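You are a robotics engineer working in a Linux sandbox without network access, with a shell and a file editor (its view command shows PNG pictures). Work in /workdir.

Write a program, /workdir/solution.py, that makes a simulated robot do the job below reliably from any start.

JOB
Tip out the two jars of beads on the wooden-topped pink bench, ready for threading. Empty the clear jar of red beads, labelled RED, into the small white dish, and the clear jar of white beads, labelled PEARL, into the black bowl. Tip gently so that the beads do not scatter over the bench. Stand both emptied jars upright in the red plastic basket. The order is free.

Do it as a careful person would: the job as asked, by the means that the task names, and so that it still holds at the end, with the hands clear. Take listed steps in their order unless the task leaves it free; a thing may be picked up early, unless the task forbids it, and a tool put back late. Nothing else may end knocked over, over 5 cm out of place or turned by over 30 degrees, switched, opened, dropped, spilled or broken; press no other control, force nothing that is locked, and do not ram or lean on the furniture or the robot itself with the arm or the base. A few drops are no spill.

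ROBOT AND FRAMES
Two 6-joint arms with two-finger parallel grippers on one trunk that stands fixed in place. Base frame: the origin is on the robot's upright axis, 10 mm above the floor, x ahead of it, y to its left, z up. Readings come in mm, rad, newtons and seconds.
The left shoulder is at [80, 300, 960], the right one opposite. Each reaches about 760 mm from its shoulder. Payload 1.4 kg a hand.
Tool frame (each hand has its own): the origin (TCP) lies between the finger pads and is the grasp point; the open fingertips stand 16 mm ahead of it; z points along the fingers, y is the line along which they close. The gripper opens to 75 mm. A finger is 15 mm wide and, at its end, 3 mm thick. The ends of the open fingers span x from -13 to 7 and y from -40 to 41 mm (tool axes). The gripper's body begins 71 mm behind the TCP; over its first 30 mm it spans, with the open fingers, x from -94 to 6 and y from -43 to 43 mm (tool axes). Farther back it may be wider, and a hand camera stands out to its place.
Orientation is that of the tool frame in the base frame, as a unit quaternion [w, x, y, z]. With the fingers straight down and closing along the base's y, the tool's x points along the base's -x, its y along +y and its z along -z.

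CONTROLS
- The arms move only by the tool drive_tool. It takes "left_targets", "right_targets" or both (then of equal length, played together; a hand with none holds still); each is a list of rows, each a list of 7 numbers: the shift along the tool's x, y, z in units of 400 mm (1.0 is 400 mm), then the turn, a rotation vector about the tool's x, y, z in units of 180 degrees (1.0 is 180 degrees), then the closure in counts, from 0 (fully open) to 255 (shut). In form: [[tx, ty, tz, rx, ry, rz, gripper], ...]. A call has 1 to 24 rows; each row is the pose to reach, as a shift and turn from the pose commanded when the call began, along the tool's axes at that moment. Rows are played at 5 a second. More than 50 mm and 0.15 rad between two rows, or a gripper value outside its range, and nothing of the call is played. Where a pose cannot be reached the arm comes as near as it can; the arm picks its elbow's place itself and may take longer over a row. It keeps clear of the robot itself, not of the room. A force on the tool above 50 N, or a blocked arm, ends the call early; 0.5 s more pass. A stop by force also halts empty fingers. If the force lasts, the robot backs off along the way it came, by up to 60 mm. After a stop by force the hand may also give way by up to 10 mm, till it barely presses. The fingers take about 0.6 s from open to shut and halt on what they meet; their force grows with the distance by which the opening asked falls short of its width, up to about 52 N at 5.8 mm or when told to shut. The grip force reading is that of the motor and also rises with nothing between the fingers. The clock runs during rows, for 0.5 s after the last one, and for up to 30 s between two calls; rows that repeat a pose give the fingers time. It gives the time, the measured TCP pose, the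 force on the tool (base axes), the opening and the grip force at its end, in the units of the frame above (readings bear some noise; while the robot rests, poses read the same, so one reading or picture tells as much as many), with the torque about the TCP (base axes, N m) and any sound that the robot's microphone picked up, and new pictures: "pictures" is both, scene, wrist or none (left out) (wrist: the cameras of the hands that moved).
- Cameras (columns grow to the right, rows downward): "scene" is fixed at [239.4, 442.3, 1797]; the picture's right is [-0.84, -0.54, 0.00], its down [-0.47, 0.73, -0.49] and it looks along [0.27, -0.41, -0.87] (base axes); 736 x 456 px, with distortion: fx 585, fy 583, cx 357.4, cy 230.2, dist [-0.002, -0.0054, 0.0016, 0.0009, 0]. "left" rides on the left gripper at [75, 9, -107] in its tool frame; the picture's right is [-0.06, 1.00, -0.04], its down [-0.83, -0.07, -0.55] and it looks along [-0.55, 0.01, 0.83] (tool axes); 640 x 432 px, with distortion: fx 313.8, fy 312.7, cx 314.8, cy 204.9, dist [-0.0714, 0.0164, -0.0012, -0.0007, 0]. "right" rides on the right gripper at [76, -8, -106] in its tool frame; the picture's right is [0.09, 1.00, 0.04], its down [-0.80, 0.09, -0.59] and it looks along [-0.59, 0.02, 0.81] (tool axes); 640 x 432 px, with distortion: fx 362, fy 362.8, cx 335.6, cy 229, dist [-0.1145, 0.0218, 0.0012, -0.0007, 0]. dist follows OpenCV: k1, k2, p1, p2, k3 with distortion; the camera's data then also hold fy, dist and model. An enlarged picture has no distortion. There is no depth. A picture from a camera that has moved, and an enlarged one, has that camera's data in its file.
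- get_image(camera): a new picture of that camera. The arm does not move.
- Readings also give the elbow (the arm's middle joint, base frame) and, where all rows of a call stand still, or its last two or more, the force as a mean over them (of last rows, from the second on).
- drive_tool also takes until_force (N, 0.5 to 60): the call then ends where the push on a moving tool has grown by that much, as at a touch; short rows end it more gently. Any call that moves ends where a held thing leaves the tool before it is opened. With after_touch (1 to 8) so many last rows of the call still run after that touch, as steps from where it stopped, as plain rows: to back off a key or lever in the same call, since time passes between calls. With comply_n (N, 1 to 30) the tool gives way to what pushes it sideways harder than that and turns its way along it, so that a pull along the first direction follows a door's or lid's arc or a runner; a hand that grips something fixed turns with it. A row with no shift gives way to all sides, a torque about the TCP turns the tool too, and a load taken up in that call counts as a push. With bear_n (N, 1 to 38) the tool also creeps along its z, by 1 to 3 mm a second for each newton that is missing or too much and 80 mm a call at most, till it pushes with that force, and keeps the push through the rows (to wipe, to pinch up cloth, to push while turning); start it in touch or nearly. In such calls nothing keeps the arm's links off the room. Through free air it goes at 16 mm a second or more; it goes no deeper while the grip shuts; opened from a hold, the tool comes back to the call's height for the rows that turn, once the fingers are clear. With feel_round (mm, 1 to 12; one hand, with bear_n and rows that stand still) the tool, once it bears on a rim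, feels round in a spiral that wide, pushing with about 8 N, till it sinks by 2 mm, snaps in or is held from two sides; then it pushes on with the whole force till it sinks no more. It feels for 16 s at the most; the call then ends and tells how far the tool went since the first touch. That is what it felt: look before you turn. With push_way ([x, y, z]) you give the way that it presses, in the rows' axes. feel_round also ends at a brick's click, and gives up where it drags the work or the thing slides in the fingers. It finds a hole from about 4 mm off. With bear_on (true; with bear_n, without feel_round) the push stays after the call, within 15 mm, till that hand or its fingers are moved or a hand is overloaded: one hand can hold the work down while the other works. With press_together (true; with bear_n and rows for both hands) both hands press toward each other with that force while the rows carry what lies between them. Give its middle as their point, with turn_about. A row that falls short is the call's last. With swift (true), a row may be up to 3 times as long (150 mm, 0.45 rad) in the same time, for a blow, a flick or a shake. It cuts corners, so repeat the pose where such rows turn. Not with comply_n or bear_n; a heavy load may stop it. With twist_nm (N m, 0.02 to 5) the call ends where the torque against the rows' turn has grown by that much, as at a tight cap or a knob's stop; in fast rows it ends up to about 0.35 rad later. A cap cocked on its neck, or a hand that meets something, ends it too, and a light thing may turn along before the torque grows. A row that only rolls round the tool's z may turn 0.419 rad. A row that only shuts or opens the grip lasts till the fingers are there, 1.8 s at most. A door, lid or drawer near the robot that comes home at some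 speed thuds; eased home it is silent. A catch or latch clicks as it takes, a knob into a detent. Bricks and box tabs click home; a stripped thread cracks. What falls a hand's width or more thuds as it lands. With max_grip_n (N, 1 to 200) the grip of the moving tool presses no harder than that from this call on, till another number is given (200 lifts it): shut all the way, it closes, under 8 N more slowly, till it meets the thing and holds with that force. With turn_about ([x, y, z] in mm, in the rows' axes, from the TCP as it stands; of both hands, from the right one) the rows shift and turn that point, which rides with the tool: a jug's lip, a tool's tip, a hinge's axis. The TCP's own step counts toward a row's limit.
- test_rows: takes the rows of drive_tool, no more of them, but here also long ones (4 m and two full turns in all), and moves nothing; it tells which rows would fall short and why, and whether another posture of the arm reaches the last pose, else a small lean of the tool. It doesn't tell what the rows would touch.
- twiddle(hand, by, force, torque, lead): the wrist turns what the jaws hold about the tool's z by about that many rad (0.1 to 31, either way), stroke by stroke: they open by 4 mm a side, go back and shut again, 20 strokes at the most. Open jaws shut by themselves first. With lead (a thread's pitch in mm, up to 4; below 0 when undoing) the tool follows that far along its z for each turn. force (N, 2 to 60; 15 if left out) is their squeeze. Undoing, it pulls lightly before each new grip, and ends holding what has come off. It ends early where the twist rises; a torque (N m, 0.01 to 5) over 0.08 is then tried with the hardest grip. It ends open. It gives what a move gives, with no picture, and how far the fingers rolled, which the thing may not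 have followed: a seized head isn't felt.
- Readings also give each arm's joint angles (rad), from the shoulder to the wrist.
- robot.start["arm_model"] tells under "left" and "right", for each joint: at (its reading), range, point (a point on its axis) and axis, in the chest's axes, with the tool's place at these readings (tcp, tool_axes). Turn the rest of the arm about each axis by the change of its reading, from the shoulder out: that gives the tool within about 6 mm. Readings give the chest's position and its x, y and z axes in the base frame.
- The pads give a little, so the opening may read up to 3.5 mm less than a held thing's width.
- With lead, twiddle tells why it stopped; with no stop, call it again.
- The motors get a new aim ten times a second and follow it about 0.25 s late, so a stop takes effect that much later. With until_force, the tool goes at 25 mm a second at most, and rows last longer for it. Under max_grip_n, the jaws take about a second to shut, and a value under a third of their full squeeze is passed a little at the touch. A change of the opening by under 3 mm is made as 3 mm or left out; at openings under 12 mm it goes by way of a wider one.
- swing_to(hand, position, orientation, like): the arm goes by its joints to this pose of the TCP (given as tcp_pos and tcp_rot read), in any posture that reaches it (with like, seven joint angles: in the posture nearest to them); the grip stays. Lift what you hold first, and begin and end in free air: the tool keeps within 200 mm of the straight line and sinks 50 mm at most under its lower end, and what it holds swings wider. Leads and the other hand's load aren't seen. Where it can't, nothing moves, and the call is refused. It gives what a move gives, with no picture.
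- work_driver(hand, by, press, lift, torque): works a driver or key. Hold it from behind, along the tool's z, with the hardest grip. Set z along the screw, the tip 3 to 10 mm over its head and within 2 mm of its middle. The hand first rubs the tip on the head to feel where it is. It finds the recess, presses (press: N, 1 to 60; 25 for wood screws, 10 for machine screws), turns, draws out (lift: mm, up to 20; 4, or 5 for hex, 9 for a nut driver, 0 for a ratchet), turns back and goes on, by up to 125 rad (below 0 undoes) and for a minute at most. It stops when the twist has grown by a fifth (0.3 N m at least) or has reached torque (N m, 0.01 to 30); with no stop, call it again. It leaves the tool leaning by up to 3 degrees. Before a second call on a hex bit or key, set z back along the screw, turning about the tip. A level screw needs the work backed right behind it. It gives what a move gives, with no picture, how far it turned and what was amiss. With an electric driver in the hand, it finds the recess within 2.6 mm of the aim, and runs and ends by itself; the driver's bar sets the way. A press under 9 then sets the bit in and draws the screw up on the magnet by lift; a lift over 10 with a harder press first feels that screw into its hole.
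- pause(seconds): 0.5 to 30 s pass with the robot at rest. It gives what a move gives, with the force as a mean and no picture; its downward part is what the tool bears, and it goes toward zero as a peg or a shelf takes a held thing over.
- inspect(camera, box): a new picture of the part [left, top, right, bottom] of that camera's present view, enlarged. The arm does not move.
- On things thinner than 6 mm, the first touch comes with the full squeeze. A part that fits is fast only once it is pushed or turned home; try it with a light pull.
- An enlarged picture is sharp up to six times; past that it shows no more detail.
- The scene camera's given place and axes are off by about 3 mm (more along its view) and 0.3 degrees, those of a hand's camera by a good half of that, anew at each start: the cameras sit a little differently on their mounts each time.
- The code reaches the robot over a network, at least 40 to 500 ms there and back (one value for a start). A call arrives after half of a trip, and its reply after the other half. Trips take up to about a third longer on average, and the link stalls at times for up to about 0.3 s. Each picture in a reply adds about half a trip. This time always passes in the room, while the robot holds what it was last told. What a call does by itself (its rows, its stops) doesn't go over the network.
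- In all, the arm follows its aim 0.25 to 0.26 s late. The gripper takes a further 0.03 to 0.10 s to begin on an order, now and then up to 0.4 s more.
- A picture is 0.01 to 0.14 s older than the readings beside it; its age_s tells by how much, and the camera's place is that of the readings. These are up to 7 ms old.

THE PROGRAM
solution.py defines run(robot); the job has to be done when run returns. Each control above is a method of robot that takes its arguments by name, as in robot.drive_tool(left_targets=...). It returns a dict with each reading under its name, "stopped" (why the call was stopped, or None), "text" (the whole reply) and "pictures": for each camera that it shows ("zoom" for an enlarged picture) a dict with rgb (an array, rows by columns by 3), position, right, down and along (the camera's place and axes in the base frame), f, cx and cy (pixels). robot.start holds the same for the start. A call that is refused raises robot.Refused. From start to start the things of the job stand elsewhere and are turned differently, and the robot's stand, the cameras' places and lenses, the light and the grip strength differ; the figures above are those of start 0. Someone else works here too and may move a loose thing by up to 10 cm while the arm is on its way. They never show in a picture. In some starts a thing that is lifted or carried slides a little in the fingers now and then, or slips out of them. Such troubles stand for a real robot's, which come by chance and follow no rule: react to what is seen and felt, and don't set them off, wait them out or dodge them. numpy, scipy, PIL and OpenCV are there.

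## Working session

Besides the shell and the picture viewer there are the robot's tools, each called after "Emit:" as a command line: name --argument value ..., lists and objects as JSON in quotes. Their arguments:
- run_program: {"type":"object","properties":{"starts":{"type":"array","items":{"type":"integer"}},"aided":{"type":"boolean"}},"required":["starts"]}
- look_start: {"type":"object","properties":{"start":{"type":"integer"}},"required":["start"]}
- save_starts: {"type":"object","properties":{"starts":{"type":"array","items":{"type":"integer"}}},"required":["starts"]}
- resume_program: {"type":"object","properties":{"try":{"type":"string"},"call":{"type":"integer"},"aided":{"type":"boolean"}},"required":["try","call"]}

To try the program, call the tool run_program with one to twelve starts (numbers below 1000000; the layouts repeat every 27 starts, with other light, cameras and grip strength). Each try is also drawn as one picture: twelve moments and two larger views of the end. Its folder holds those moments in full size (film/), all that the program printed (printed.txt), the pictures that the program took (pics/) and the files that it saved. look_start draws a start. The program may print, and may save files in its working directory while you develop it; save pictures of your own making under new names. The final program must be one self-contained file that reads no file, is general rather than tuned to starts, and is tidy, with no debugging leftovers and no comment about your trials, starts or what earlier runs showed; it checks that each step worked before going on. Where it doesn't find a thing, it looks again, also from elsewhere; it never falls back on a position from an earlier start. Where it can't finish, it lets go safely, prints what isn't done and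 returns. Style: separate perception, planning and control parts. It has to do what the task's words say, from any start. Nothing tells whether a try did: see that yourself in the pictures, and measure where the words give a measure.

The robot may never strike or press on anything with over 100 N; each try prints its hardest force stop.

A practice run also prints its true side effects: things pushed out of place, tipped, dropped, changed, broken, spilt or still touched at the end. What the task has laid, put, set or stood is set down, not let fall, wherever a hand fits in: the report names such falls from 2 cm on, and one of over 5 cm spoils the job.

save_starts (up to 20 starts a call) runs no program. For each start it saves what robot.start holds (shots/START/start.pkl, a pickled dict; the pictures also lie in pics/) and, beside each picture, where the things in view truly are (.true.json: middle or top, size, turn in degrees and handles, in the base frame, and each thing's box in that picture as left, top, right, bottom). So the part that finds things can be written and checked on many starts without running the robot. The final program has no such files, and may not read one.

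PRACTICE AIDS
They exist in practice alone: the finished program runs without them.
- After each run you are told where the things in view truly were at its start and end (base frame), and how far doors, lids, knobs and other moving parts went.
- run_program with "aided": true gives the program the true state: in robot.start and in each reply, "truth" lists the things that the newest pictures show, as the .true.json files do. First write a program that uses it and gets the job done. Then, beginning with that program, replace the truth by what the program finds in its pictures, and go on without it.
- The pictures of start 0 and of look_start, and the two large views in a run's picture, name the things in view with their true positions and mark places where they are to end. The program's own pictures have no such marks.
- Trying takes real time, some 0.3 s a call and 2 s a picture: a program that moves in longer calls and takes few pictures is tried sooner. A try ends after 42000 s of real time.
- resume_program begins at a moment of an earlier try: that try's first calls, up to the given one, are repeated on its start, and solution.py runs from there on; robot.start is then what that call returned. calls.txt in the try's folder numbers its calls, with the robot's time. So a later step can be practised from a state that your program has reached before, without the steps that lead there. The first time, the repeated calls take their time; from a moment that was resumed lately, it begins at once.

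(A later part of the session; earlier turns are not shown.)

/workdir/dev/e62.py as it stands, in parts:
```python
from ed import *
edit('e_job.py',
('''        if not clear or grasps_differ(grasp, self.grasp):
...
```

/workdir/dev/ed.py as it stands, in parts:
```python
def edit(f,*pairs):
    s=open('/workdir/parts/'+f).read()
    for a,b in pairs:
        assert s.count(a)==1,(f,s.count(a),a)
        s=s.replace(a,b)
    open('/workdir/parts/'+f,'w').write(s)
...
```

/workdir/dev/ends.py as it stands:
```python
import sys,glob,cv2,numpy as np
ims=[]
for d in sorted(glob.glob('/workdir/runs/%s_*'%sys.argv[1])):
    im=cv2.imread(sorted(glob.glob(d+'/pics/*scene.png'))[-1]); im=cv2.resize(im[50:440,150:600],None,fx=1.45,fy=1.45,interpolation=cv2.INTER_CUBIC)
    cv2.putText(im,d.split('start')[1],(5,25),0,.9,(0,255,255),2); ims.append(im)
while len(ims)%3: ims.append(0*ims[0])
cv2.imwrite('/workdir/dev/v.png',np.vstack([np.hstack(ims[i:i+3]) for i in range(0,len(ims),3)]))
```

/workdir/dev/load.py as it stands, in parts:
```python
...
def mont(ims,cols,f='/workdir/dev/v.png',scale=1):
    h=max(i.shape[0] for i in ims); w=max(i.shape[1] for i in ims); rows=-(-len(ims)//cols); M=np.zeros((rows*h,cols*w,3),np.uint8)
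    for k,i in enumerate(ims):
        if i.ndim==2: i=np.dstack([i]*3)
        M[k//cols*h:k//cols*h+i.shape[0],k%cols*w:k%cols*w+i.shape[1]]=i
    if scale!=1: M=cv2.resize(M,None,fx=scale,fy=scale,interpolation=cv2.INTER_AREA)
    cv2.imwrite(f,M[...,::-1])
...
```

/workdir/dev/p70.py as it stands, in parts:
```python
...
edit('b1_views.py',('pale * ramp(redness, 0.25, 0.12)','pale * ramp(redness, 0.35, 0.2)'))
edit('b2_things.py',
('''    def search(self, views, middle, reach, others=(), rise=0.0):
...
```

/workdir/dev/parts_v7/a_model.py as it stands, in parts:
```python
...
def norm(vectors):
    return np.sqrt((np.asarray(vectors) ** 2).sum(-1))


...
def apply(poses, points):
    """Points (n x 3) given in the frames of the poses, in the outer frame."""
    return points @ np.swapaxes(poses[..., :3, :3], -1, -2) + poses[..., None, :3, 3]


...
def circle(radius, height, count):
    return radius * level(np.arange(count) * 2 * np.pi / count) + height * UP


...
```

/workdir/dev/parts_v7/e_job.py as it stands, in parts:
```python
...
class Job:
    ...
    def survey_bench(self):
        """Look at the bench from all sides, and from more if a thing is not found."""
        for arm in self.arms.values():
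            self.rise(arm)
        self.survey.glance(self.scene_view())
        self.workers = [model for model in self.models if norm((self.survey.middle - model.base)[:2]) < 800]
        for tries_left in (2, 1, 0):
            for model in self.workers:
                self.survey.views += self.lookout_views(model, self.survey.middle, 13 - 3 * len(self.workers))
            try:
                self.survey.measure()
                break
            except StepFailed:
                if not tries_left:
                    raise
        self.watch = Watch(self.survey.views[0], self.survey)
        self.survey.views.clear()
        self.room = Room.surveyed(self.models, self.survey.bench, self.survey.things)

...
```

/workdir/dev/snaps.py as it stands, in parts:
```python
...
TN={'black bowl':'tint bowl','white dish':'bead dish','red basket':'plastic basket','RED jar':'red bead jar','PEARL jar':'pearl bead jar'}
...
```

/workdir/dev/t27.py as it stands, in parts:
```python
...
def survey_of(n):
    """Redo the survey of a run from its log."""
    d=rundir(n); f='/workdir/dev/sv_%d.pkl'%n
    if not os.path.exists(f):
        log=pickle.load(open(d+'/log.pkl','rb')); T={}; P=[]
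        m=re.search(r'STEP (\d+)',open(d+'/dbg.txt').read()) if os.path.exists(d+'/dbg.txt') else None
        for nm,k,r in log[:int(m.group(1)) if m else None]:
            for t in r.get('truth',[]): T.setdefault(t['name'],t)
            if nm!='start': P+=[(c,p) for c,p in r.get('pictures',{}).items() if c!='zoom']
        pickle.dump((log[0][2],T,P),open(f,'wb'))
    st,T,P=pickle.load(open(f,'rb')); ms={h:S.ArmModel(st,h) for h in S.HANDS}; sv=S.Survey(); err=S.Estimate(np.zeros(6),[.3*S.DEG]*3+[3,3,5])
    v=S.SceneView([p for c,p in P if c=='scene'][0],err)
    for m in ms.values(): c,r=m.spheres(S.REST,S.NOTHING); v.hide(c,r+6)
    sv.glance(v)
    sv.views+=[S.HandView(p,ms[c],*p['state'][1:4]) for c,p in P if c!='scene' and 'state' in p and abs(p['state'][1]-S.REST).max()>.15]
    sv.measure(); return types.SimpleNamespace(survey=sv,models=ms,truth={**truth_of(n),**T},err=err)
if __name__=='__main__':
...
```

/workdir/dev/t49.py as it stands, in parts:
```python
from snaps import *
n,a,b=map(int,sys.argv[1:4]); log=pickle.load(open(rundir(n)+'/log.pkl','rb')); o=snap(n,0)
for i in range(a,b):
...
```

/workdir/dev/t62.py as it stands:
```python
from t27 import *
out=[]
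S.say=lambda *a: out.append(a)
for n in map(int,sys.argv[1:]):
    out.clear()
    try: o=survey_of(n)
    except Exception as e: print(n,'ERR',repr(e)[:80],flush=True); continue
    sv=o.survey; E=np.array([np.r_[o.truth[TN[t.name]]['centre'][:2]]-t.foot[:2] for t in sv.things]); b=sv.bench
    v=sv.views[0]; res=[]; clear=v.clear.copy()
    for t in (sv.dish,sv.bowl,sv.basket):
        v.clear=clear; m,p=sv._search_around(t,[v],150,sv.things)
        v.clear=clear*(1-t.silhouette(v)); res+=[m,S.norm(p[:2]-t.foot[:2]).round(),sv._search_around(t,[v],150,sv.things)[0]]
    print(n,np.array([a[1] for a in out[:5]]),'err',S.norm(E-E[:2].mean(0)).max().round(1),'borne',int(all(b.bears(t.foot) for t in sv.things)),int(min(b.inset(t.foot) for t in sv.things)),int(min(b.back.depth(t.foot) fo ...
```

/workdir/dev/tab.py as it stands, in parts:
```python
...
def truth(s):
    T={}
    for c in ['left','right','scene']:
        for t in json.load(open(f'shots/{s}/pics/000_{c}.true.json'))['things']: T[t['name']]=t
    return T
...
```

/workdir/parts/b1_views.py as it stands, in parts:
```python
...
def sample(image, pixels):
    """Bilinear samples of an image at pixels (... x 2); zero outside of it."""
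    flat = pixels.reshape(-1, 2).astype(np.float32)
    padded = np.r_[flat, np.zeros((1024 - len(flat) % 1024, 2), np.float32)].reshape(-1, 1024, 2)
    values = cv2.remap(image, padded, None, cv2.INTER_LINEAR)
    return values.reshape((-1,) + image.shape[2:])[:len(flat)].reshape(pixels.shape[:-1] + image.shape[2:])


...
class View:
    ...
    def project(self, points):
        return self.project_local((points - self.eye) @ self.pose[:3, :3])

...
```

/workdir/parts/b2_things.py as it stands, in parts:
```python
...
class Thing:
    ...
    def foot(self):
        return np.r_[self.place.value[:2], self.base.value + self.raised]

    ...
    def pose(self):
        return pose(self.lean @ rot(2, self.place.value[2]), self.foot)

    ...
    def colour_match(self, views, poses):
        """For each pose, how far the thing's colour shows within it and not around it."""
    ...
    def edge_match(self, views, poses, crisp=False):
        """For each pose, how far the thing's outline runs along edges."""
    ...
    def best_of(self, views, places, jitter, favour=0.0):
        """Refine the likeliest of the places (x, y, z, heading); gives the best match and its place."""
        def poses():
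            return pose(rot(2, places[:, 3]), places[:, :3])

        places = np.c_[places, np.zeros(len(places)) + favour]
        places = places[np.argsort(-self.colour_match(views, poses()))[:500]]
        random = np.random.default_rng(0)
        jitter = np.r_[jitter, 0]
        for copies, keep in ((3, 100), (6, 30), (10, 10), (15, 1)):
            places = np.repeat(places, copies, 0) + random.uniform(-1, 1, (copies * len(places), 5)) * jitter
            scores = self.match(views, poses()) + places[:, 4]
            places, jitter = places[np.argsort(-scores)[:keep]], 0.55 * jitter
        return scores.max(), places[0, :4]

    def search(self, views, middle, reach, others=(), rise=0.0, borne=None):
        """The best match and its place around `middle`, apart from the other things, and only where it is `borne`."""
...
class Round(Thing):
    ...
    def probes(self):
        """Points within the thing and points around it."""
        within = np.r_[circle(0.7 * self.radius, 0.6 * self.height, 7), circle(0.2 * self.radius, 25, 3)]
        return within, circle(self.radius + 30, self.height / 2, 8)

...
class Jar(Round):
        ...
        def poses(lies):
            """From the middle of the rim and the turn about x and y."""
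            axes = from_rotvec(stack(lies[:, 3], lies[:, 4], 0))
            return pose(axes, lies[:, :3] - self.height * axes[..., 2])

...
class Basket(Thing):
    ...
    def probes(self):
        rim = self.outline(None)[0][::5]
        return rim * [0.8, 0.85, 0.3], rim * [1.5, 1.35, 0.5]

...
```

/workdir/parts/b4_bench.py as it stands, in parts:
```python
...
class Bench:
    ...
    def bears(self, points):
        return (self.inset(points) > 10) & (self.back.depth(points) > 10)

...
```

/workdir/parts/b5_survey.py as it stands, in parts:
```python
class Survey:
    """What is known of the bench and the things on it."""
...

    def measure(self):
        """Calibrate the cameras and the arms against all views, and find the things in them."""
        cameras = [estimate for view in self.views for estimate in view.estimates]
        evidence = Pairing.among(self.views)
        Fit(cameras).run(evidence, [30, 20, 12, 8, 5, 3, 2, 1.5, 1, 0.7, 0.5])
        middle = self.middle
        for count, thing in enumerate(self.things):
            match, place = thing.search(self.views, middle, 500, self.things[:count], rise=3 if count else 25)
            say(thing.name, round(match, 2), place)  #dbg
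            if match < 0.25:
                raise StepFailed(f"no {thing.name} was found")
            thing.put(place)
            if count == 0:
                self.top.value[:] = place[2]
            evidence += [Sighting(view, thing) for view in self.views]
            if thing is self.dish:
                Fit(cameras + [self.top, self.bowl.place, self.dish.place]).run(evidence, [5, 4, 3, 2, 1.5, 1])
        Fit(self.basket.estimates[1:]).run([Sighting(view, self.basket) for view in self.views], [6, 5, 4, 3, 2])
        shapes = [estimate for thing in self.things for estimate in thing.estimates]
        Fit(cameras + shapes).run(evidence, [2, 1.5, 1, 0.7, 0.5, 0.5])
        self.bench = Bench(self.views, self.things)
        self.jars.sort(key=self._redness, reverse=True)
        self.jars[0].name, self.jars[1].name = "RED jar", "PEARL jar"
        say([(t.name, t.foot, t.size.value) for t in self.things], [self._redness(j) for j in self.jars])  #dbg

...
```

```bash
cd /workdir/dev; cat > t63.py <<'E'
from t27 import *
S.say=lambda *a:0
src=open('/workdir/parts/b5_survey.py').read().replace('match < 0.25','match < 0.1'); exec(src,S.__dict__)
ims=[]
for n in map(int,sys.argv[1:]):
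    o=survey_of(n); sv=o.survey; V=sv.views; r=[]
    for j in sv.jars:
        r+=[S.norm(np.array(o.truth[TN[j.name]]['centre'][:2])-j.foot[:2]).round(),j.edge_match(V,j.pose[None])[0],j.colour_match(V,j.pose[None])[0]]
    m,p=sv.jars[0].search(V,sv.middle,500,sv.things)
    print(n,np.array(r),'false',round(m,2),p[:2].round(),sv.bench.bears(p[:3]),flush=True)
    j=sv.jars[0]; vs=sorted(V[1:],key=lambda v:-S.sample(v.clear,v.project(S.apply(j.pose,j.probes()[1]))).mean())[:7]+V[:1]
    for v in vs:
        c=v.project(j.foot[None]+[0,0,50])[0]; w=int(v.focus[0]*170/S.norm(v.eye-j.foot)); im=v.rgb.copy()
        im=cv2.resize(cv2.getRectSubPix(im,(w,w),(float(np.clip(c[0],0,600)),float(np.clip(c[1],0,400)))),(150,150))
        for q in v.project(S.apply(j.pose,j.probes()[0])): cv2.circle(im,tuple(np.int32(np.clip((q-c)*150/w+75,-9,200))),1,(0,255,0),-1)
        ims.append(im)
mont(ims,8)
E
python3 t63.py 159 214 212 282 186 218
```

```text
159 [2.   0.48 0.49 2.   0.58 0.68] false 0.14 [ 596. -211.] True
214 [4.   0.41 0.6  3.   0.61 0.77] false 0.14 [849. -82.] True
212 [4.   0.46 0.56 1.   0.62 0.74] false 0.02 [ 608. -179.] True
282 [1.   0.57 0.78 2.   0.48 0.54] false 0.12 [644. -54.] True
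186 [1.   0.4  0.66 1.   0.57 0.76] false 0.09 [ 600. -202.] True
218 [2.   0.43 0.65 2.   0.55 0.73] false 0.18 [672.  32.] True
```

View /workdir/dev/v.png

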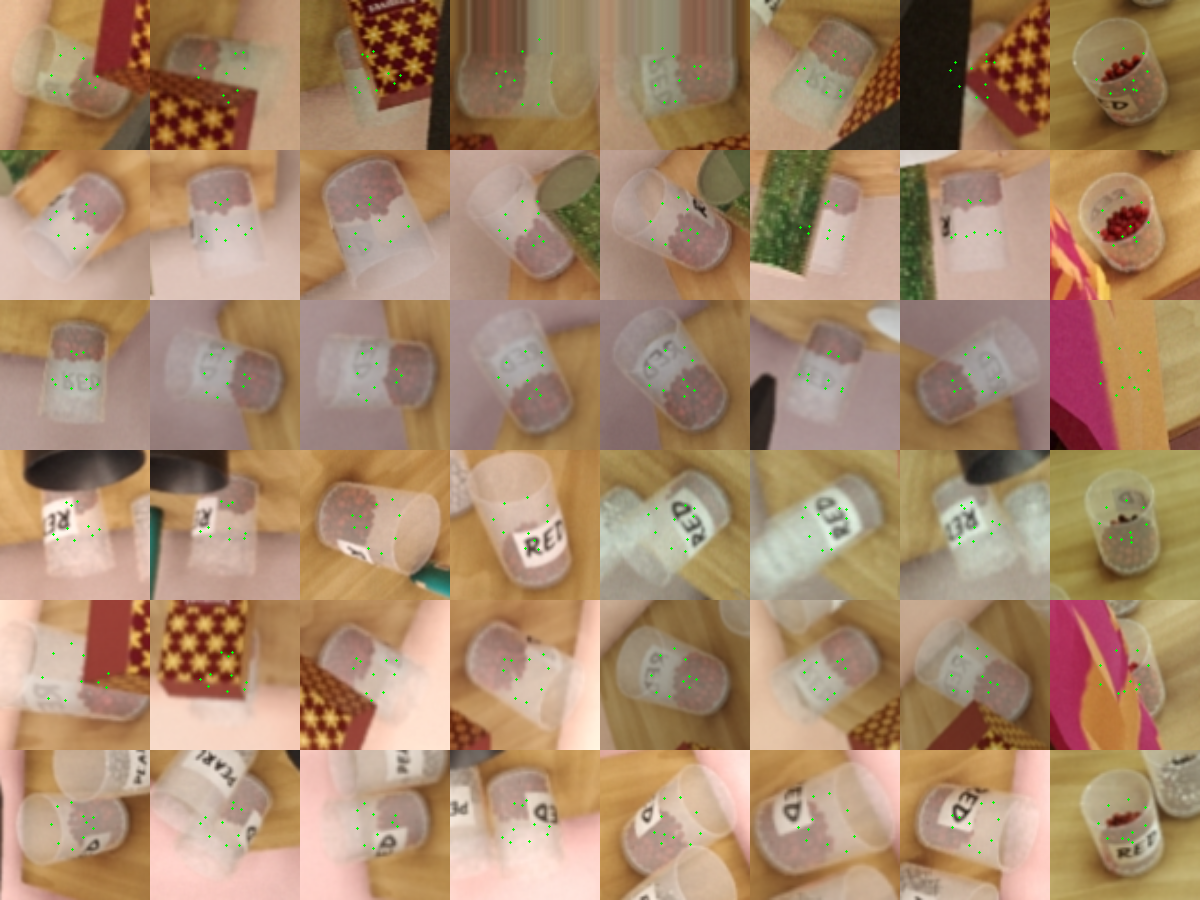

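```bash
cd /workdir/dev && cat > p71.py <<'E'
from ed import *
edit('b2_things.py',('poses()))[:500]]','poses()))[:max(500, len(places) // 6)]]'))
E
PYTHONPATH=. python3 p71.py; sed -i "s/for t in sv.things\]); b=/for t in sv.things if TN[t.name] in o.truth]); b=/" t62.py
L=$(ls -d ../runs/01[3-9]*/log.pkl | sed 's/.*start//;s#/log.pkl##' | sort -un); A=$(echo "$L" | awk 'NR%2==0'); B=$(echo "$L" | awk 'NR%2==1')
time (OMP_NUM_THREADS=1 python3 t62.py 121 $A > t62a.txt 2>&1 &  OMP_NUM_THREADS=1 python3 t62.py 120 $B > t62b.txt 2>&1; wait); cat t62a.txt t62b.txt | tr -s ' ' | sed 's/borne \([01]\).*/b\1/' | paste - - 
```

```text
121 [0.8 0.8 0.75 0.66 0.54] err 3.1 b1	150 [0.89 0.7 0.82 0.67 0.59] err 1.3 b1
157 [0.84 0.8 0.77 0.72 0.41] err 1.8 b1	161 [0.84 0.79 0.77 0.72 0.46] err 2.7 b1
178 [0.75 0.81 0.79 0.58 0.51] err 1.9 b1	180 [0.85 0.79 0.83 0.66 0.51] err 1.6 b1
186 [0.85 0.8 0.79 0.5 0.3 ] err 2.2 b1	203 [0.78 0.75 0.77 0.57 0.5 ] err 0.8 b1
212 [0.81 0.8 0.81 0.56 0.3 ] err 3.4 b1	214 [0.79 0.83 0.78 0.58 0.29] err 1.8 b1
226 [0.83 0.81 0.77 0.61 0.5 ] err 1.2 b1	237 [0.76 0.73 0.78 0.56 0.51] err 0.9 b1
267 [0.8 0.8 0.78 0.57 0.32] err 1.6 b1	273 [0.84 0.79 0.78 0.57 0.4 ] err 1.0 b1
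275 [0.84 0.79 0.85 0.67 0.49] err 0.8 b1	277 [0.87 0.69 0.82 0.66 0.51] err 2.7 b1
279 [0.86 0.82 0.78 0.65 0.56] err 3.0 b1	283 [0.76 0.78 0.73 0.69 0.46] err 0.5 b1
286 [0.82 0.83 0.81 0.59 0.51] err 2.5 b1	288 [0.76 0.74 0.81 0.67 0.5 ] err 1.0 b1
292 [0.81 0.82 0.78 0.7 0.4 ] err 1.4 b1	310 [0.78 0.73 0.73 0.7 0.5 ] err 1.5 b1
120 [0.83 0.79 0.82 0.6 0.45] err 1.0 b1	140 [0.82 0.78 0.83 0.63 0.54] err 3.2 b1
154 [0.81 0.76 0.75 0.63 0.41] err 2.6 b1	159 [0.81 0.8 0.77 0.52 0.28] err 2.5 b1
176 [0.84 0.83 0.75 0.63 0.39] err 1.3 b1	179 [0.77 0.79 0.74 0.68 0.57] err 1.2 b1
182 [0.88 0.84 0.78 0.6 0.54] err 1.3 b1	190 [0.83 0.72 0.82 0.59 0.42] err 2.2 b1
209 [0.87 0.76 0.83 0.63 0.53] err 1.0 b1	213 [0.84 0.79 0.79 0.6 0.43] err 1.0 b1
218 [0.84 0.75 0.62 0.52 0.34] err 2.8 b1	227 [0.83 0.81 0.76 0.7 0.5 ] err 2.1 b1
240 [0.82 0.8 0.78 0.59 0.34] err 3.7 b1	270 [0.83 0.78 0.81 0.64 0.52] err 0.6 b1
274 [0.77 0.69 0.53 0.66 0.41] err 2.5 b1	276 [0.82 0.84 0.8 0.56 0.56] err 2.0 b1
278 [0.87 0.83 0.8 0.66 0.53] err 1.5 b1	282 [0.85 0.81 0.8 0.51 0.3 ] err 2.5 b1
285 [0.83 0.85 0.81 0.66 0.51] err 2.0 b1	287 [0.86 0.8 0.78 0.64 0.57] err 2.7 b1
289 [0.85 0.81 0.78 0.63 0.37] err 2.4 b1	296 [0.72 0.69 0.81 0.7 0.45] err 1.5 b1
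real	6m43.360s
user	12m49.896s
sys	0m13.532s
```

```bash
cd /workdir/dev && cat > p72.py <<'E'
from ed import *
edit('b5_survey.py',('def measure(self):','def measure(self, least_match):'),('if match < 0.25:','if match < least_match:'))
edit('e_job.py',('self.survey.measure()','self.survey.measure(0.19 + 0.03 * tries_left)  # the more views, the fainter a match will do'))
E
PYTHONPATH=. python3 p72.py; sed -i 's/sv.measure();/sv.measure(.25);/' t27.py; cat > t64.py <<'E'
from t27 import *
S.say=lambda *a:0
m0=S.Survey.measure
def m(s,l):
    try: m0(s,.45)
    except S.StepFailed as e: print('first',e)
    m0(s,.22)
S.Survey.measure=m
for n in (159,214):
    o=survey_of(n); E=np.array([np.r_[o.truth[TN[t.name]]['centre'][:2]]-t.foot[:2] for t in o.survey.things]); print(n,S.norm(E-E[:2].mean(0)))
E
python3 t64.py; cd ..; ./build.sh final; python3 dev/lint.py; cp solution.py dev/final_v8.py; cp -r parts dev/parts_v8; python3 dev/ends.py 022
```

```text
first no jar was found
159 [0.5  0.5  1.65 2.38 2.48]
first no jar was found
214 [0.77 0.77 1.54 0.63 1.75]
2061 solution.py
unused ['_']
local outline {'eyes'}
local misfits {'tolerance'}
local outline {'eyes'}
long [] blank3 0
```

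View /workdir/dev/v.png

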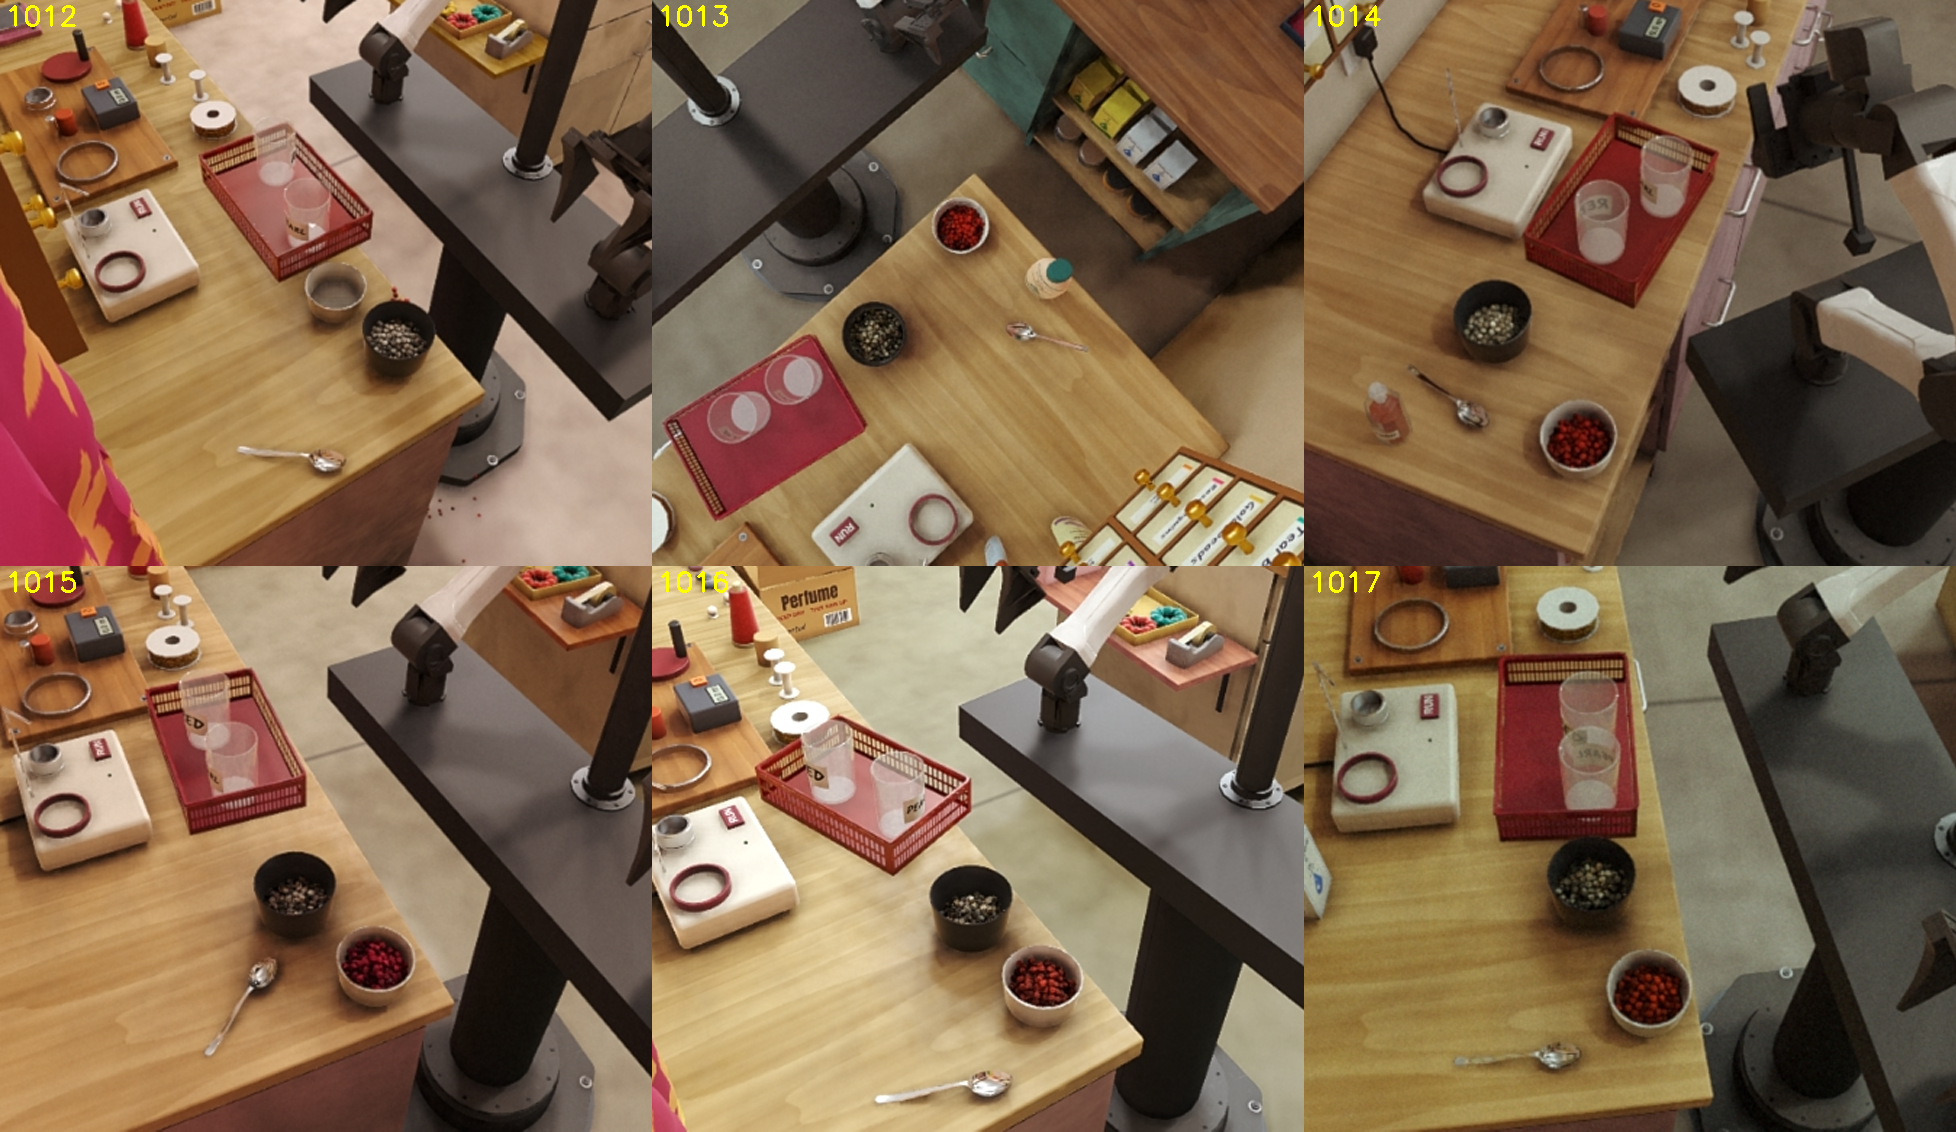

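Emit:
run_program --starts '[1012,1018,1019,1020,1021,1022]'

```text
start 1012: the program ran to its end; ended at 360 s after 141 calls; force stops 0; side effects: none; picture: runs/023_start1012/film.png
truly, at the start (base frame, mm): red bead jar middle [724.0, 246.0, 901.0], turned -83.0 degrees; bead dish middle [415.0, 88.0, 871.0], turned 170.0 degrees; narrow red basket top [389.0, -123.0, 855.0], turned -178.0 degrees; pearl bead jar middle [604.0, 47.0, 901.0], turned 108.0 degrees; tint bowl middle [385.0, 207.0, 879.0], turned 132.0 degrees; lace roll middle [398.0, -386.0, 866.0], turned 163.0 degrees; empty spool middle [384.0, -485.0, 878.0], turned 132.0 degrees; empty spool middle [419.0, -573.0, 878.0], turned -178.0 degrees; bead spoon middle [591.0, 274.0, 858.0], turned 141.0 degrees; plastic basket middle [389.0, -123.0, 882.0], turned -178.0 degrees; card core middle [411.0, -643.0, 878.0], turned -178.0 degrees; lace meter zero key middle [558.0, -531.0, 913.0], slid to -0.0 (shut 0.0, open 2.0); lace bench second upper drawer middle [483.0, -348.0, 585.0], slid to 0.0 (shut 0.0, open 340.0); spool winder switch middle [608.0, -192.0, 903.0], slid to -0.0 (shut 0.0, open 2.0); thread cone middle [423.0, -733.0, 910.0], turned -178.0 degrees; lace winder crank middle [585.0, -683.0, 883.0], turned to 0.0 degrees (shut 0.0, open 360.0)
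truly, at the end (base frame, mm): red bead jar middle [362.0, -206.0, 905.0], turned -128.0 degrees; bead dish middle [415.0, 88.0, 871.0], turned 170.0 degrees; narrow red basket top [389.0, -123.0, 855.0], turned -178.0 degrees; pearl bead jar middle [393.0, -51.0, 905.0], turned 110.0 degrees; tint bowl middle [385.0, 207.0, 879.0], turned 132.0 degrees; lace roll middle [398.0, -386.0, 866.0], turned 163.0 degrees; empty spool middle [384.0, -485.0, 878.0], turned 132.0 degrees; plastic basket middle [389.0, -123.0, 882.0], turned -178.0 degrees; empty spool middle [419.0, -573.0, 878.0], turned -178.0 degrees; bead spoon middle [591.0, 274.0, 858.0], turned 141.0 degrees; spool winder switch middle [608.0, -192.0, 903.0], slid to -0.0 (shut 0.0, open 2.0); lace meter zero key middle [558.0, -531.0, 913.0], slid to -0.0 (shut 0.0, open 2.0); card core middle [411.0, -643.0, 878.0], turned -178.0 degrees
truly, parts that move: lace meter zero key slides from 0 (shut) to 2 (open) mm: -0 at the start, -0 to -0 on the way, -0 at the end; lace bench second upper drawer slides from 0 (shut) to 340 (open) mm: 0 at the start, 0 to 0 on the way, 0 at the end; spool winder switch slides from 0 (shut) to 2 (open) mm: -0 at the start, -0 to -0 on the way, -0 at the end; lace winder crank turns from 0 (shut) to 360 (open) degrees: 0 at the start, 0 to 0 on the way, 0 at the end; orange sequins drawer slides from 0 (shut) to 115 (open) mm: 0 at the start, 0 to 0 on the way, 0 at the end; rose sequins drawer slides from 0 (shut) to 115 (open) mm: 0 at the start, 0 to 0 on the way, 0 at the end; spool winder spindle turns from 0 (shut) to 360 (open) degrees: -0 at the start, -0 to -0 on the way, -0 at the end; silver sequins drawer slides from 0 (shut) to 115 (open) mm: 0 at the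 start, 0 to 0 on the way, 0 at the end

start 1018: the program ran to its end; ended at 469 s after 203 calls; force stops 0; side effects: none; picture: runs/023_start1018/film.png
truly, at the start (base frame, mm): red bead jar middle [817.0, 305.0, 903.0], turned -51.0 degrees; bead dish middle [422.0, 288.0, 873.0], turned 103.0 degrees; narrow red basket top [459.0, -113.0, 857.0], turned -2.0 degrees; pearl bead jar middle [681.0, 35.0, 903.0], turned 74.0 degrees; tint bowl middle [431.0, 122.0, 880.0], turned 71.0 degrees; lace roll middle [443.0, -361.0, 868.0], turned -147.0 degrees; plastic basket middle [459.0, -113.0, 883.0], turned -2.0 degrees; empty spool middle [482.0, -483.0, 882.0], turned 170.0 degrees; bead spoon middle [602.0, 309.0, 859.0], turned 175.0 degrees; empty spool middle [442.0, -558.0, 882.0], turned -179.0 degrees; spool winder switch middle [633.0, -179.0, 905.0], slid to -0.0 (shut 0.0, open 2.0); lace meter zero key middle [581.0, -517.0, 915.0], slid to -0.0 (shut 0.0, open 2.0); card core middle [434.0, -628.0, 880.0], turned -179.0 degrees; lace bench second upper drawer middle [507.0, -334.0, 587.0], slid to 0.0 (shut 0.0, open 340.0); thread spool winder middle [677.0, -122.0, 954.0], turned -89.0 degrees; spool winder spindle middle [708.0, -172.0, 913.0], turned to -0.0 degrees (shut 0.0, open 360.0)
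truly, at the end (base frame, mm): red bead jar middle [460.0, -152.0, 907.0], turned -63.0 degrees; bead dish middle [422.0, 288.0, 873.0], turned 103.0 degrees; narrow red basket top [459.0, -113.0, 857.0], turned -2.0 degrees; pearl bead jar middle [434.0, -60.0, 907.0], turned 97.0 degrees; tint bowl middle [431.0, 122.0, 880.0], turned 71.0 degrees; lace roll middle [443.0, -361.0, 868.0], turned -147.0 degrees; plastic basket middle [459.0, -113.0, 883.0], turned -2.0 degrees; empty spool middle [482.0, -483.0, 882.0], turned 170.0 degrees; empty spool middle [442.0, -558.0, 882.0], turned -179.0 degrees; bead spoon middle [602.0, 309.0, 859.0], turned 175.0 degrees
truly, parts that move: spool winder switch slides from 0 (shut) to 2 (open) mm: -0 at the start, -0 to -0 on the way, -0 at the end; lace meter zero key slides from 0 (shut) to 2 (open) mm: -0 at the start, -0 to -0 on the way, -0 at the end; lace bench second upper drawer slides from 0 (shut) to 340 (open) mm: 0 at the start, 0 to 0 on the way, 0 at the end; spool winder spindle turns from 0 (shut) to 360 (open) degrees: -0 at the start, -0 to -0 on the way, -0 at the end; orange sequins drawer slides from 0 (shut) to 115 (open) mm: -0 at the start, -0 to -0 on the way, -0 at the end; rose sequins drawer slides from 0 (shut) to 115 (open) mm: 0 at the start, 0 to 0 on the way, 0 at the end; gold beads drawer slides from 0 (shut) to 115 (open) mm: 0 at the start, 0 to 0 on the way, 0 at the end; white sequins drawer slides from 0 (shut) to 115 (open) mm: 0 at the start, 0 to 0 on the way, 0 at the end
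Planning anew: the PEARL jar has slid in the fingers.

start 1019: the program ran to its end; ended at 448 s after 203 calls; force stops 0; side effects: none; picture: runs/023_start1019/film.png
truly, at the start (base frame, mm): red bead jar middle [779.0, -39.0, 894.0], turned 97.0 degrees; bead dish middle [418.0, 103.0, 864.0], turned 127.0 degrees; narrow red basket top [433.0, -211.0, 848.0], turned 170.0 degrees; pearl bead jar middle [723.0, 144.0, 894.0], turned 142.0 degrees; tint bowl middle [556.0, 32.0, 872.0], turned -110.0 degrees; plastic basket middle [433.0, -211.0, 874.0], turned 170.0 degrees; spool winder switch middle [593.0, -278.0, 896.0], slid to -0.0 (shut 0.0, open 2.0); bead spoon middle [582.0, 147.0, 851.0], turned -149.0 degrees; thread spool winder middle [642.0, -227.0, 945.0], turned -94.0 degrees; spool winder spindle middle [668.0, -279.0, 905.0], turned to -0.0 degrees (shut 0.0, open 360.0); lace bench second upper drawer middle [452.0, -420.0, 578.0], slid to 0.0 (shut 0.0, open 340.0); empty spool middle [323.0, -607.0, 870.0], turned 148.0 degrees; lace meter zero key middle [507.0, -609.0, 906.0], slid to -0.0 (shut 0.0, open 2.0); empty spool middle [365.0, -637.0, 870.0], turned 176.0 degrees; thread spool winder cord middle [827.0, -288.0, 864.0]
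truly, at the end (base frame, mm): red bead jar middle [476.0, -142.0, 898.0], turned 111.0 degrees; bead dish middle [418.0, 103.0, 864.0], turned 127.0 degrees; narrow red basket top [433.0, -211.0, 848.0], turned 170.0 degrees; pearl bead jar middle [402.0, -229.0, 898.0], turned 111.0 degrees; tint bowl middle [556.0, 32.0, 872.0], turned -110.0 degrees; plastic basket middle [433.0, -211.0, 874.0], turned 170.0 degrees; lace roll middle [384.0, -498.0, 859.0], turned -161.0 degrees; empty spool middle [323.0, -607.0, 870.0], turned 148.0 degrees; empty spool middle [365.0, -637.0, 870.0], turned 176.0 degrees; spool winder switch middle [593.0, -278.0, 896.0], slid to -0.0 (shut 0.0, open 2.0)
truly, parts that move: spool winder switch slides from 0 (shut) to 2 (open) mm: -0 at the start, -0 to -0 on the way, -0 at the end; spool winder spindle turns from 0 (shut) to 360 (open) degrees: -0 at the start, -0 to -0 on the way, -0 at the end; lace bench second upper drawer slides from 0 (shut) to 340 (open) mm: 0 at the start, 0 to 0 on the way, 0 at the end; lace meter zero key slides from 0 (shut) to 2 (open) mm: -0 at the start, -0 to -0 on the way, -0 at the end; orange sequins drawer slides from 0 (shut) to 115 (open) mm: 0 at the start, 0 to 0 on the way, 0 at the end; rose sequins drawer slides from 0 (shut) to 115 (open) mm: 0 at the start, 0 to 0 on the way, 0 at the end; white sequins drawer slides from 0 (shut) to 115 (open) mm: 0 at the start, 0 to 0 on the way, 0 at the end; purple sequins drawer slides from 0 (shut) to 115 (open) mm: 0 at the start, 0 to 0 on the way, 0 at the end

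start 1020: the program ran to its end; ended at 601 s after 274 calls; force stops 0; side effects: none; picture: runs/023_start1020/film.png
truly, at the start (base frame, mm): red bead jar middle [683.0, -18.0, 900.0], turned 155.0 degrees; bead dish middle [460.0, 140.0, 870.0], turned 6.0 degrees; narrow red basket top [449.0, -290.0, 854.0], turned 171.0 degrees; pearl bead jar middle [796.0, 64.0, 900.0], turned 91.0 degrees; tint bowl middle [444.0, -53.0, 878.0], turned -179.0 degrees; plastic basket middle [449.0, -290.0, 880.0], turned 171.0 degrees; spool winder switch middle [636.0, -333.0, 902.0], slid to -0.0 (shut 0.0, open 2.0); lace roll middle [437.0, -538.0, 864.0], turned -178.0 degrees; thread spool winder middle [685.0, -282.0, 952.0], turned -95.0 degrees; spool winder spindle middle [711.0, -334.0, 911.0], turned to -0.0 degrees (shut 0.0, open 360.0); bead spoon middle [659.0, 116.0, 857.0], turned -141.0 degrees; lotion pump bottle middle [560.0, 30.0, 930.0], turned -6.0 degrees; empty spool middle [444.0, -653.0, 878.0], turned -165.0 degrees; lace bench second upper drawer middle [493.0, -473.0, 584.0], slid to 0.0 (shut 0.0, open 340.0); empty spool middle [404.0, -689.0, 878.0], turned 175.0 degrees; lace meter zero key middle [547.0, -663.0, 912.0], slid to -0.0 (shut 0.0, open 2.0)
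truly, at the end (base frame, mm): red bead jar middle [461.0, -219.0, 904.0], turned 120.0 degrees; bead dish middle [460.0, 140.0, 870.0], turned 6.0 degrees; narrow red basket top [449.0, -290.0, 854.0], turned 171.0 degrees; pearl bead jar middle [449.0, -349.0, 904.0], turned 84.0 degrees; tint bowl middle [444.0, -53.0, 878.0], turned -179.0 degrees; plastic basket middle [449.0, -290.0, 880.0], turned 171.0 degrees; lace roll middle [437.0, -538.0, 864.0], turned -178.0 degrees
truly, parts that move: spool winder switch slides from 0 (shut) to 2 (open) mm: -0 at the start, -0 to -0 on the way, -0 at the end; spool winder spindle turns from 0 (shut) to 360 (open) degrees: -0 at the start, -0 to -0 on the way, -0 at the end; lace bench second upper drawer slides from 0 (shut) to 340 (open) mm: 0 at the start, 0 to 0 on the way, 0 at the end; lace meter zero key slides from 0 (shut) to 2 (open) mm: -0 at the start, -0 to -0 on the way, -0 at the end; black sequins drawer slides from 0 (shut) to 115 (open) mm: 0 at the start, 0 to 0 on the way, 0 at the end; white sequins drawer slides from 0 (shut) to 115 (open) mm: 0 at the start, 0 to 0 on the way, 0 at the end; blue sequins drawer slides from 0 (shut) to 115 (open) mm: 0 at the start, 0 to 0 on the way, 0 at the end; gold sequins drawer slides from 0 (shut) to 115 (open) mm: 0 at the start, 0 to 0 on the way, 0 at the end
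Planning anew: something on the bench has been moved.

start 1021: the program ran to its end; ended at 340 s after 163 calls; force stops 0; side effects: none; picture: runs/023_start1021/film.png
truly, at the start (base frame, mm): red bead jar middle [663.0, 733.0, 891.0], turned -174.0 degrees; bead dish middle [369.0, 476.0, 861.0], turned -71.0 degrees; narrow red basket top [590.0, 177.0, 845.0], turned -129.0 degrees; pearl bead jar middle [523.0, 568.0, 891.0], turned -144.0 degrees; tint bowl middle [492.0, 374.0, 868.0], turned 174.0 degrees; plastic basket middle [590.0, 177.0, 871.0], turned -129.0 degrees; bead spoon middle [449.0, 602.0, 848.0], turned -148.0 degrees; bangle set middle [685.0, 507.0, 894.0], turned -69.0 degrees; thread spool winder middle [791.0, 334.0, 942.0], turned -51.0 degrees; spool winder switch middle [791.0, 263.0, 893.0], slid to -0.0 (shut 0.0, open 2.0); spool winder spindle middle [846.0, 314.0, 901.0], turned to -0.0 degrees (shut 0.0, open 360.0)
truly, at the end (base frame, mm): red bead jar middle [534.0, 225.0, 895.0], turned 134.0 degrees; bead dish middle [369.0, 476.0, 861.0], turned -71.0 degrees; narrow red basket top [590.0, 177.0, 845.0], turned -129.0 degrees; pearl bead jar middle [616.0, 155.0, 895.0], turned -94.0 degrees; tint bowl middle [492.0, 374.0, 868.0], turned 174.0 degrees; bead spoon middle [449.0, 602.0, 848.0], turned -148.0 degrees
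truly, parts that move: spool winder switch slides from 0 (shut) to 2 (open) mm: -0 at the start, -0 to -0 on the way, -0 at the end; spool winder spindle turns from 0 (shut) to 360 (open) degrees: -0 at the start, -0 to -0 on the way, -0 at the end; orange sequins drawer slides from 0 (shut) to 115 (open) mm: 0 at the start, 0 to 0 on the way, 0 at the end; rose sequins drawer slides from 0 (shut) to 115 (open) mm: 0 at the start, 0 to 0 on the way, 0 at the end; white sequins drawer slides from 0 (shut) to 115 (open) mm: 0 at the start, 0 to 0 on the way, 0 at the end; purple sequins drawer slides from 0 (shut) to 115 (open) mm: 0 at the start, 0 to 0 on the way, 0 at the end; gold beads drawer slides from 0 (shut) to 115 (open) mm: 0 at the start, 0 to 0 on the way, 0 at the end; silver beads drawer slides from 0 (shut) to 115 (open) mm: 0 at the start, 0 to 0 on the way, 0 at the end
Planning anew: the left arm stopped: stopped in row 7 (left hand): the held thing left the tool; the commanded pose is now the measured one.
Planning anew: the RED jar has slipped out of the fingers.

start 1022: the program ran to its end; ended at 387 s after 172 calls; force stops 0; side effects: none; picture: runs/023_start1022/film.png
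truly, at the start (base frame, mm): red bead jar middle [791.0, 146.0, 904.0], turned 111.0 degrees; bead dish middle [558.0, 43.0, 874.0], turned -13.0 degrees; narrow red basket top [420.0, -204.0, 858.0], turned -167.0 degrees; pearl bead jar middle [740.0, -70.0, 904.0], turned 43.0 degrees; tint bowl middle [418.0, 121.0, 882.0], turned -38.0 degrees; plastic basket middle [420.0, -204.0, 884.0], turned -167.0 degrees; bead spoon middle [554.0, 163.0, 861.0], turned 177.0 degrees; spool winder switch middle [599.0, -316.0, 906.0], slid to -0.0 (shut 0.0, open 2.0); thread spool winder middle [646.0, -262.0, 955.0], turned -92.0 degrees; spool winder spindle middle [674.0, -313.0, 915.0], turned to -0.0 degrees (shut 0.0, open 360.0); lace bench second upper drawer middle [463.0, -463.0, 588.0], slid to 0.0 (shut 0.0, open 340.0); empty spool middle [447.0, -618.0, 879.0], turned -150.0 degrees; body spray can middle [812.0, -190.0, 939.0], turned 6.0 degrees; lace meter zero key middle [526.0, -650.0, 916.0], slid to -0.0 (shut 0.0, open 2.0)
truly, at the end (base frame, mm): red bead jar middle [376.0, -143.0, 908.0], turned 74.0 degrees; bead dish middle [558.0, 43.0, 874.0], turned -13.0 degrees; narrow red basket top [420.0, -204.0, 858.0], turned -167.0 degrees; pearl bead jar middle [465.0, -270.0, 908.0], turned -15.0 degrees; tint bowl middle [418.0, 121.0, 882.0], turned -38.0 degrees; plastic basket middle [420.0, -204.0, 884.0], turned -167.0 degrees; lace roll middle [412.0, -483.0, 870.0], turned 160.0 degrees; bead spoon middle [554.0, 163.0, 861.0], turned 177.0 degrees; spool winder switch middle [599.0, -316.0, 906.0], slid to -0.0 (shut 0.0, open 2.0)
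truly, parts that move: spool winder switch slides from 0 (shut) to 2 (open) mm: -0 at the start, -0 to -0 on the way, -0 at the end; spool winder spindle turns from 0 (shut) to 360 (open) degrees: -0 at the start, -0 to -0 on the way, -0 at the end; lace bench second upper drawer slides from 0 (shut) to 340 (open) mm: 0 at the start, 0 to 0 on the way, 0 at the end; lace meter zero key slides from 0 (shut) to 2 (open) mm: -0 at the start, -0 to -0 on the way, -0 at the end; orange sequins drawer slides from 0 (shut) to 115 (open) mm: 0 at the start, 0 to 0 on the way, 0 at the end; rose sequins drawer slides from 0 (shut) to 115 (open) mm: 0 at the start, 0 to 0 on the way, 0 at the end; white sequins drawer slides from 0 (shut) to 115 (open) mm: 0 at the start, 0 to 0 on the way, 0 at the end; purple sequins drawer slides from 0 (shut) to 115 (open) mm: 0 at the start, 0 to 0 on the way, 0 at the end
```

```bash
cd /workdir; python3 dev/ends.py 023
```

```text
(no output)
```

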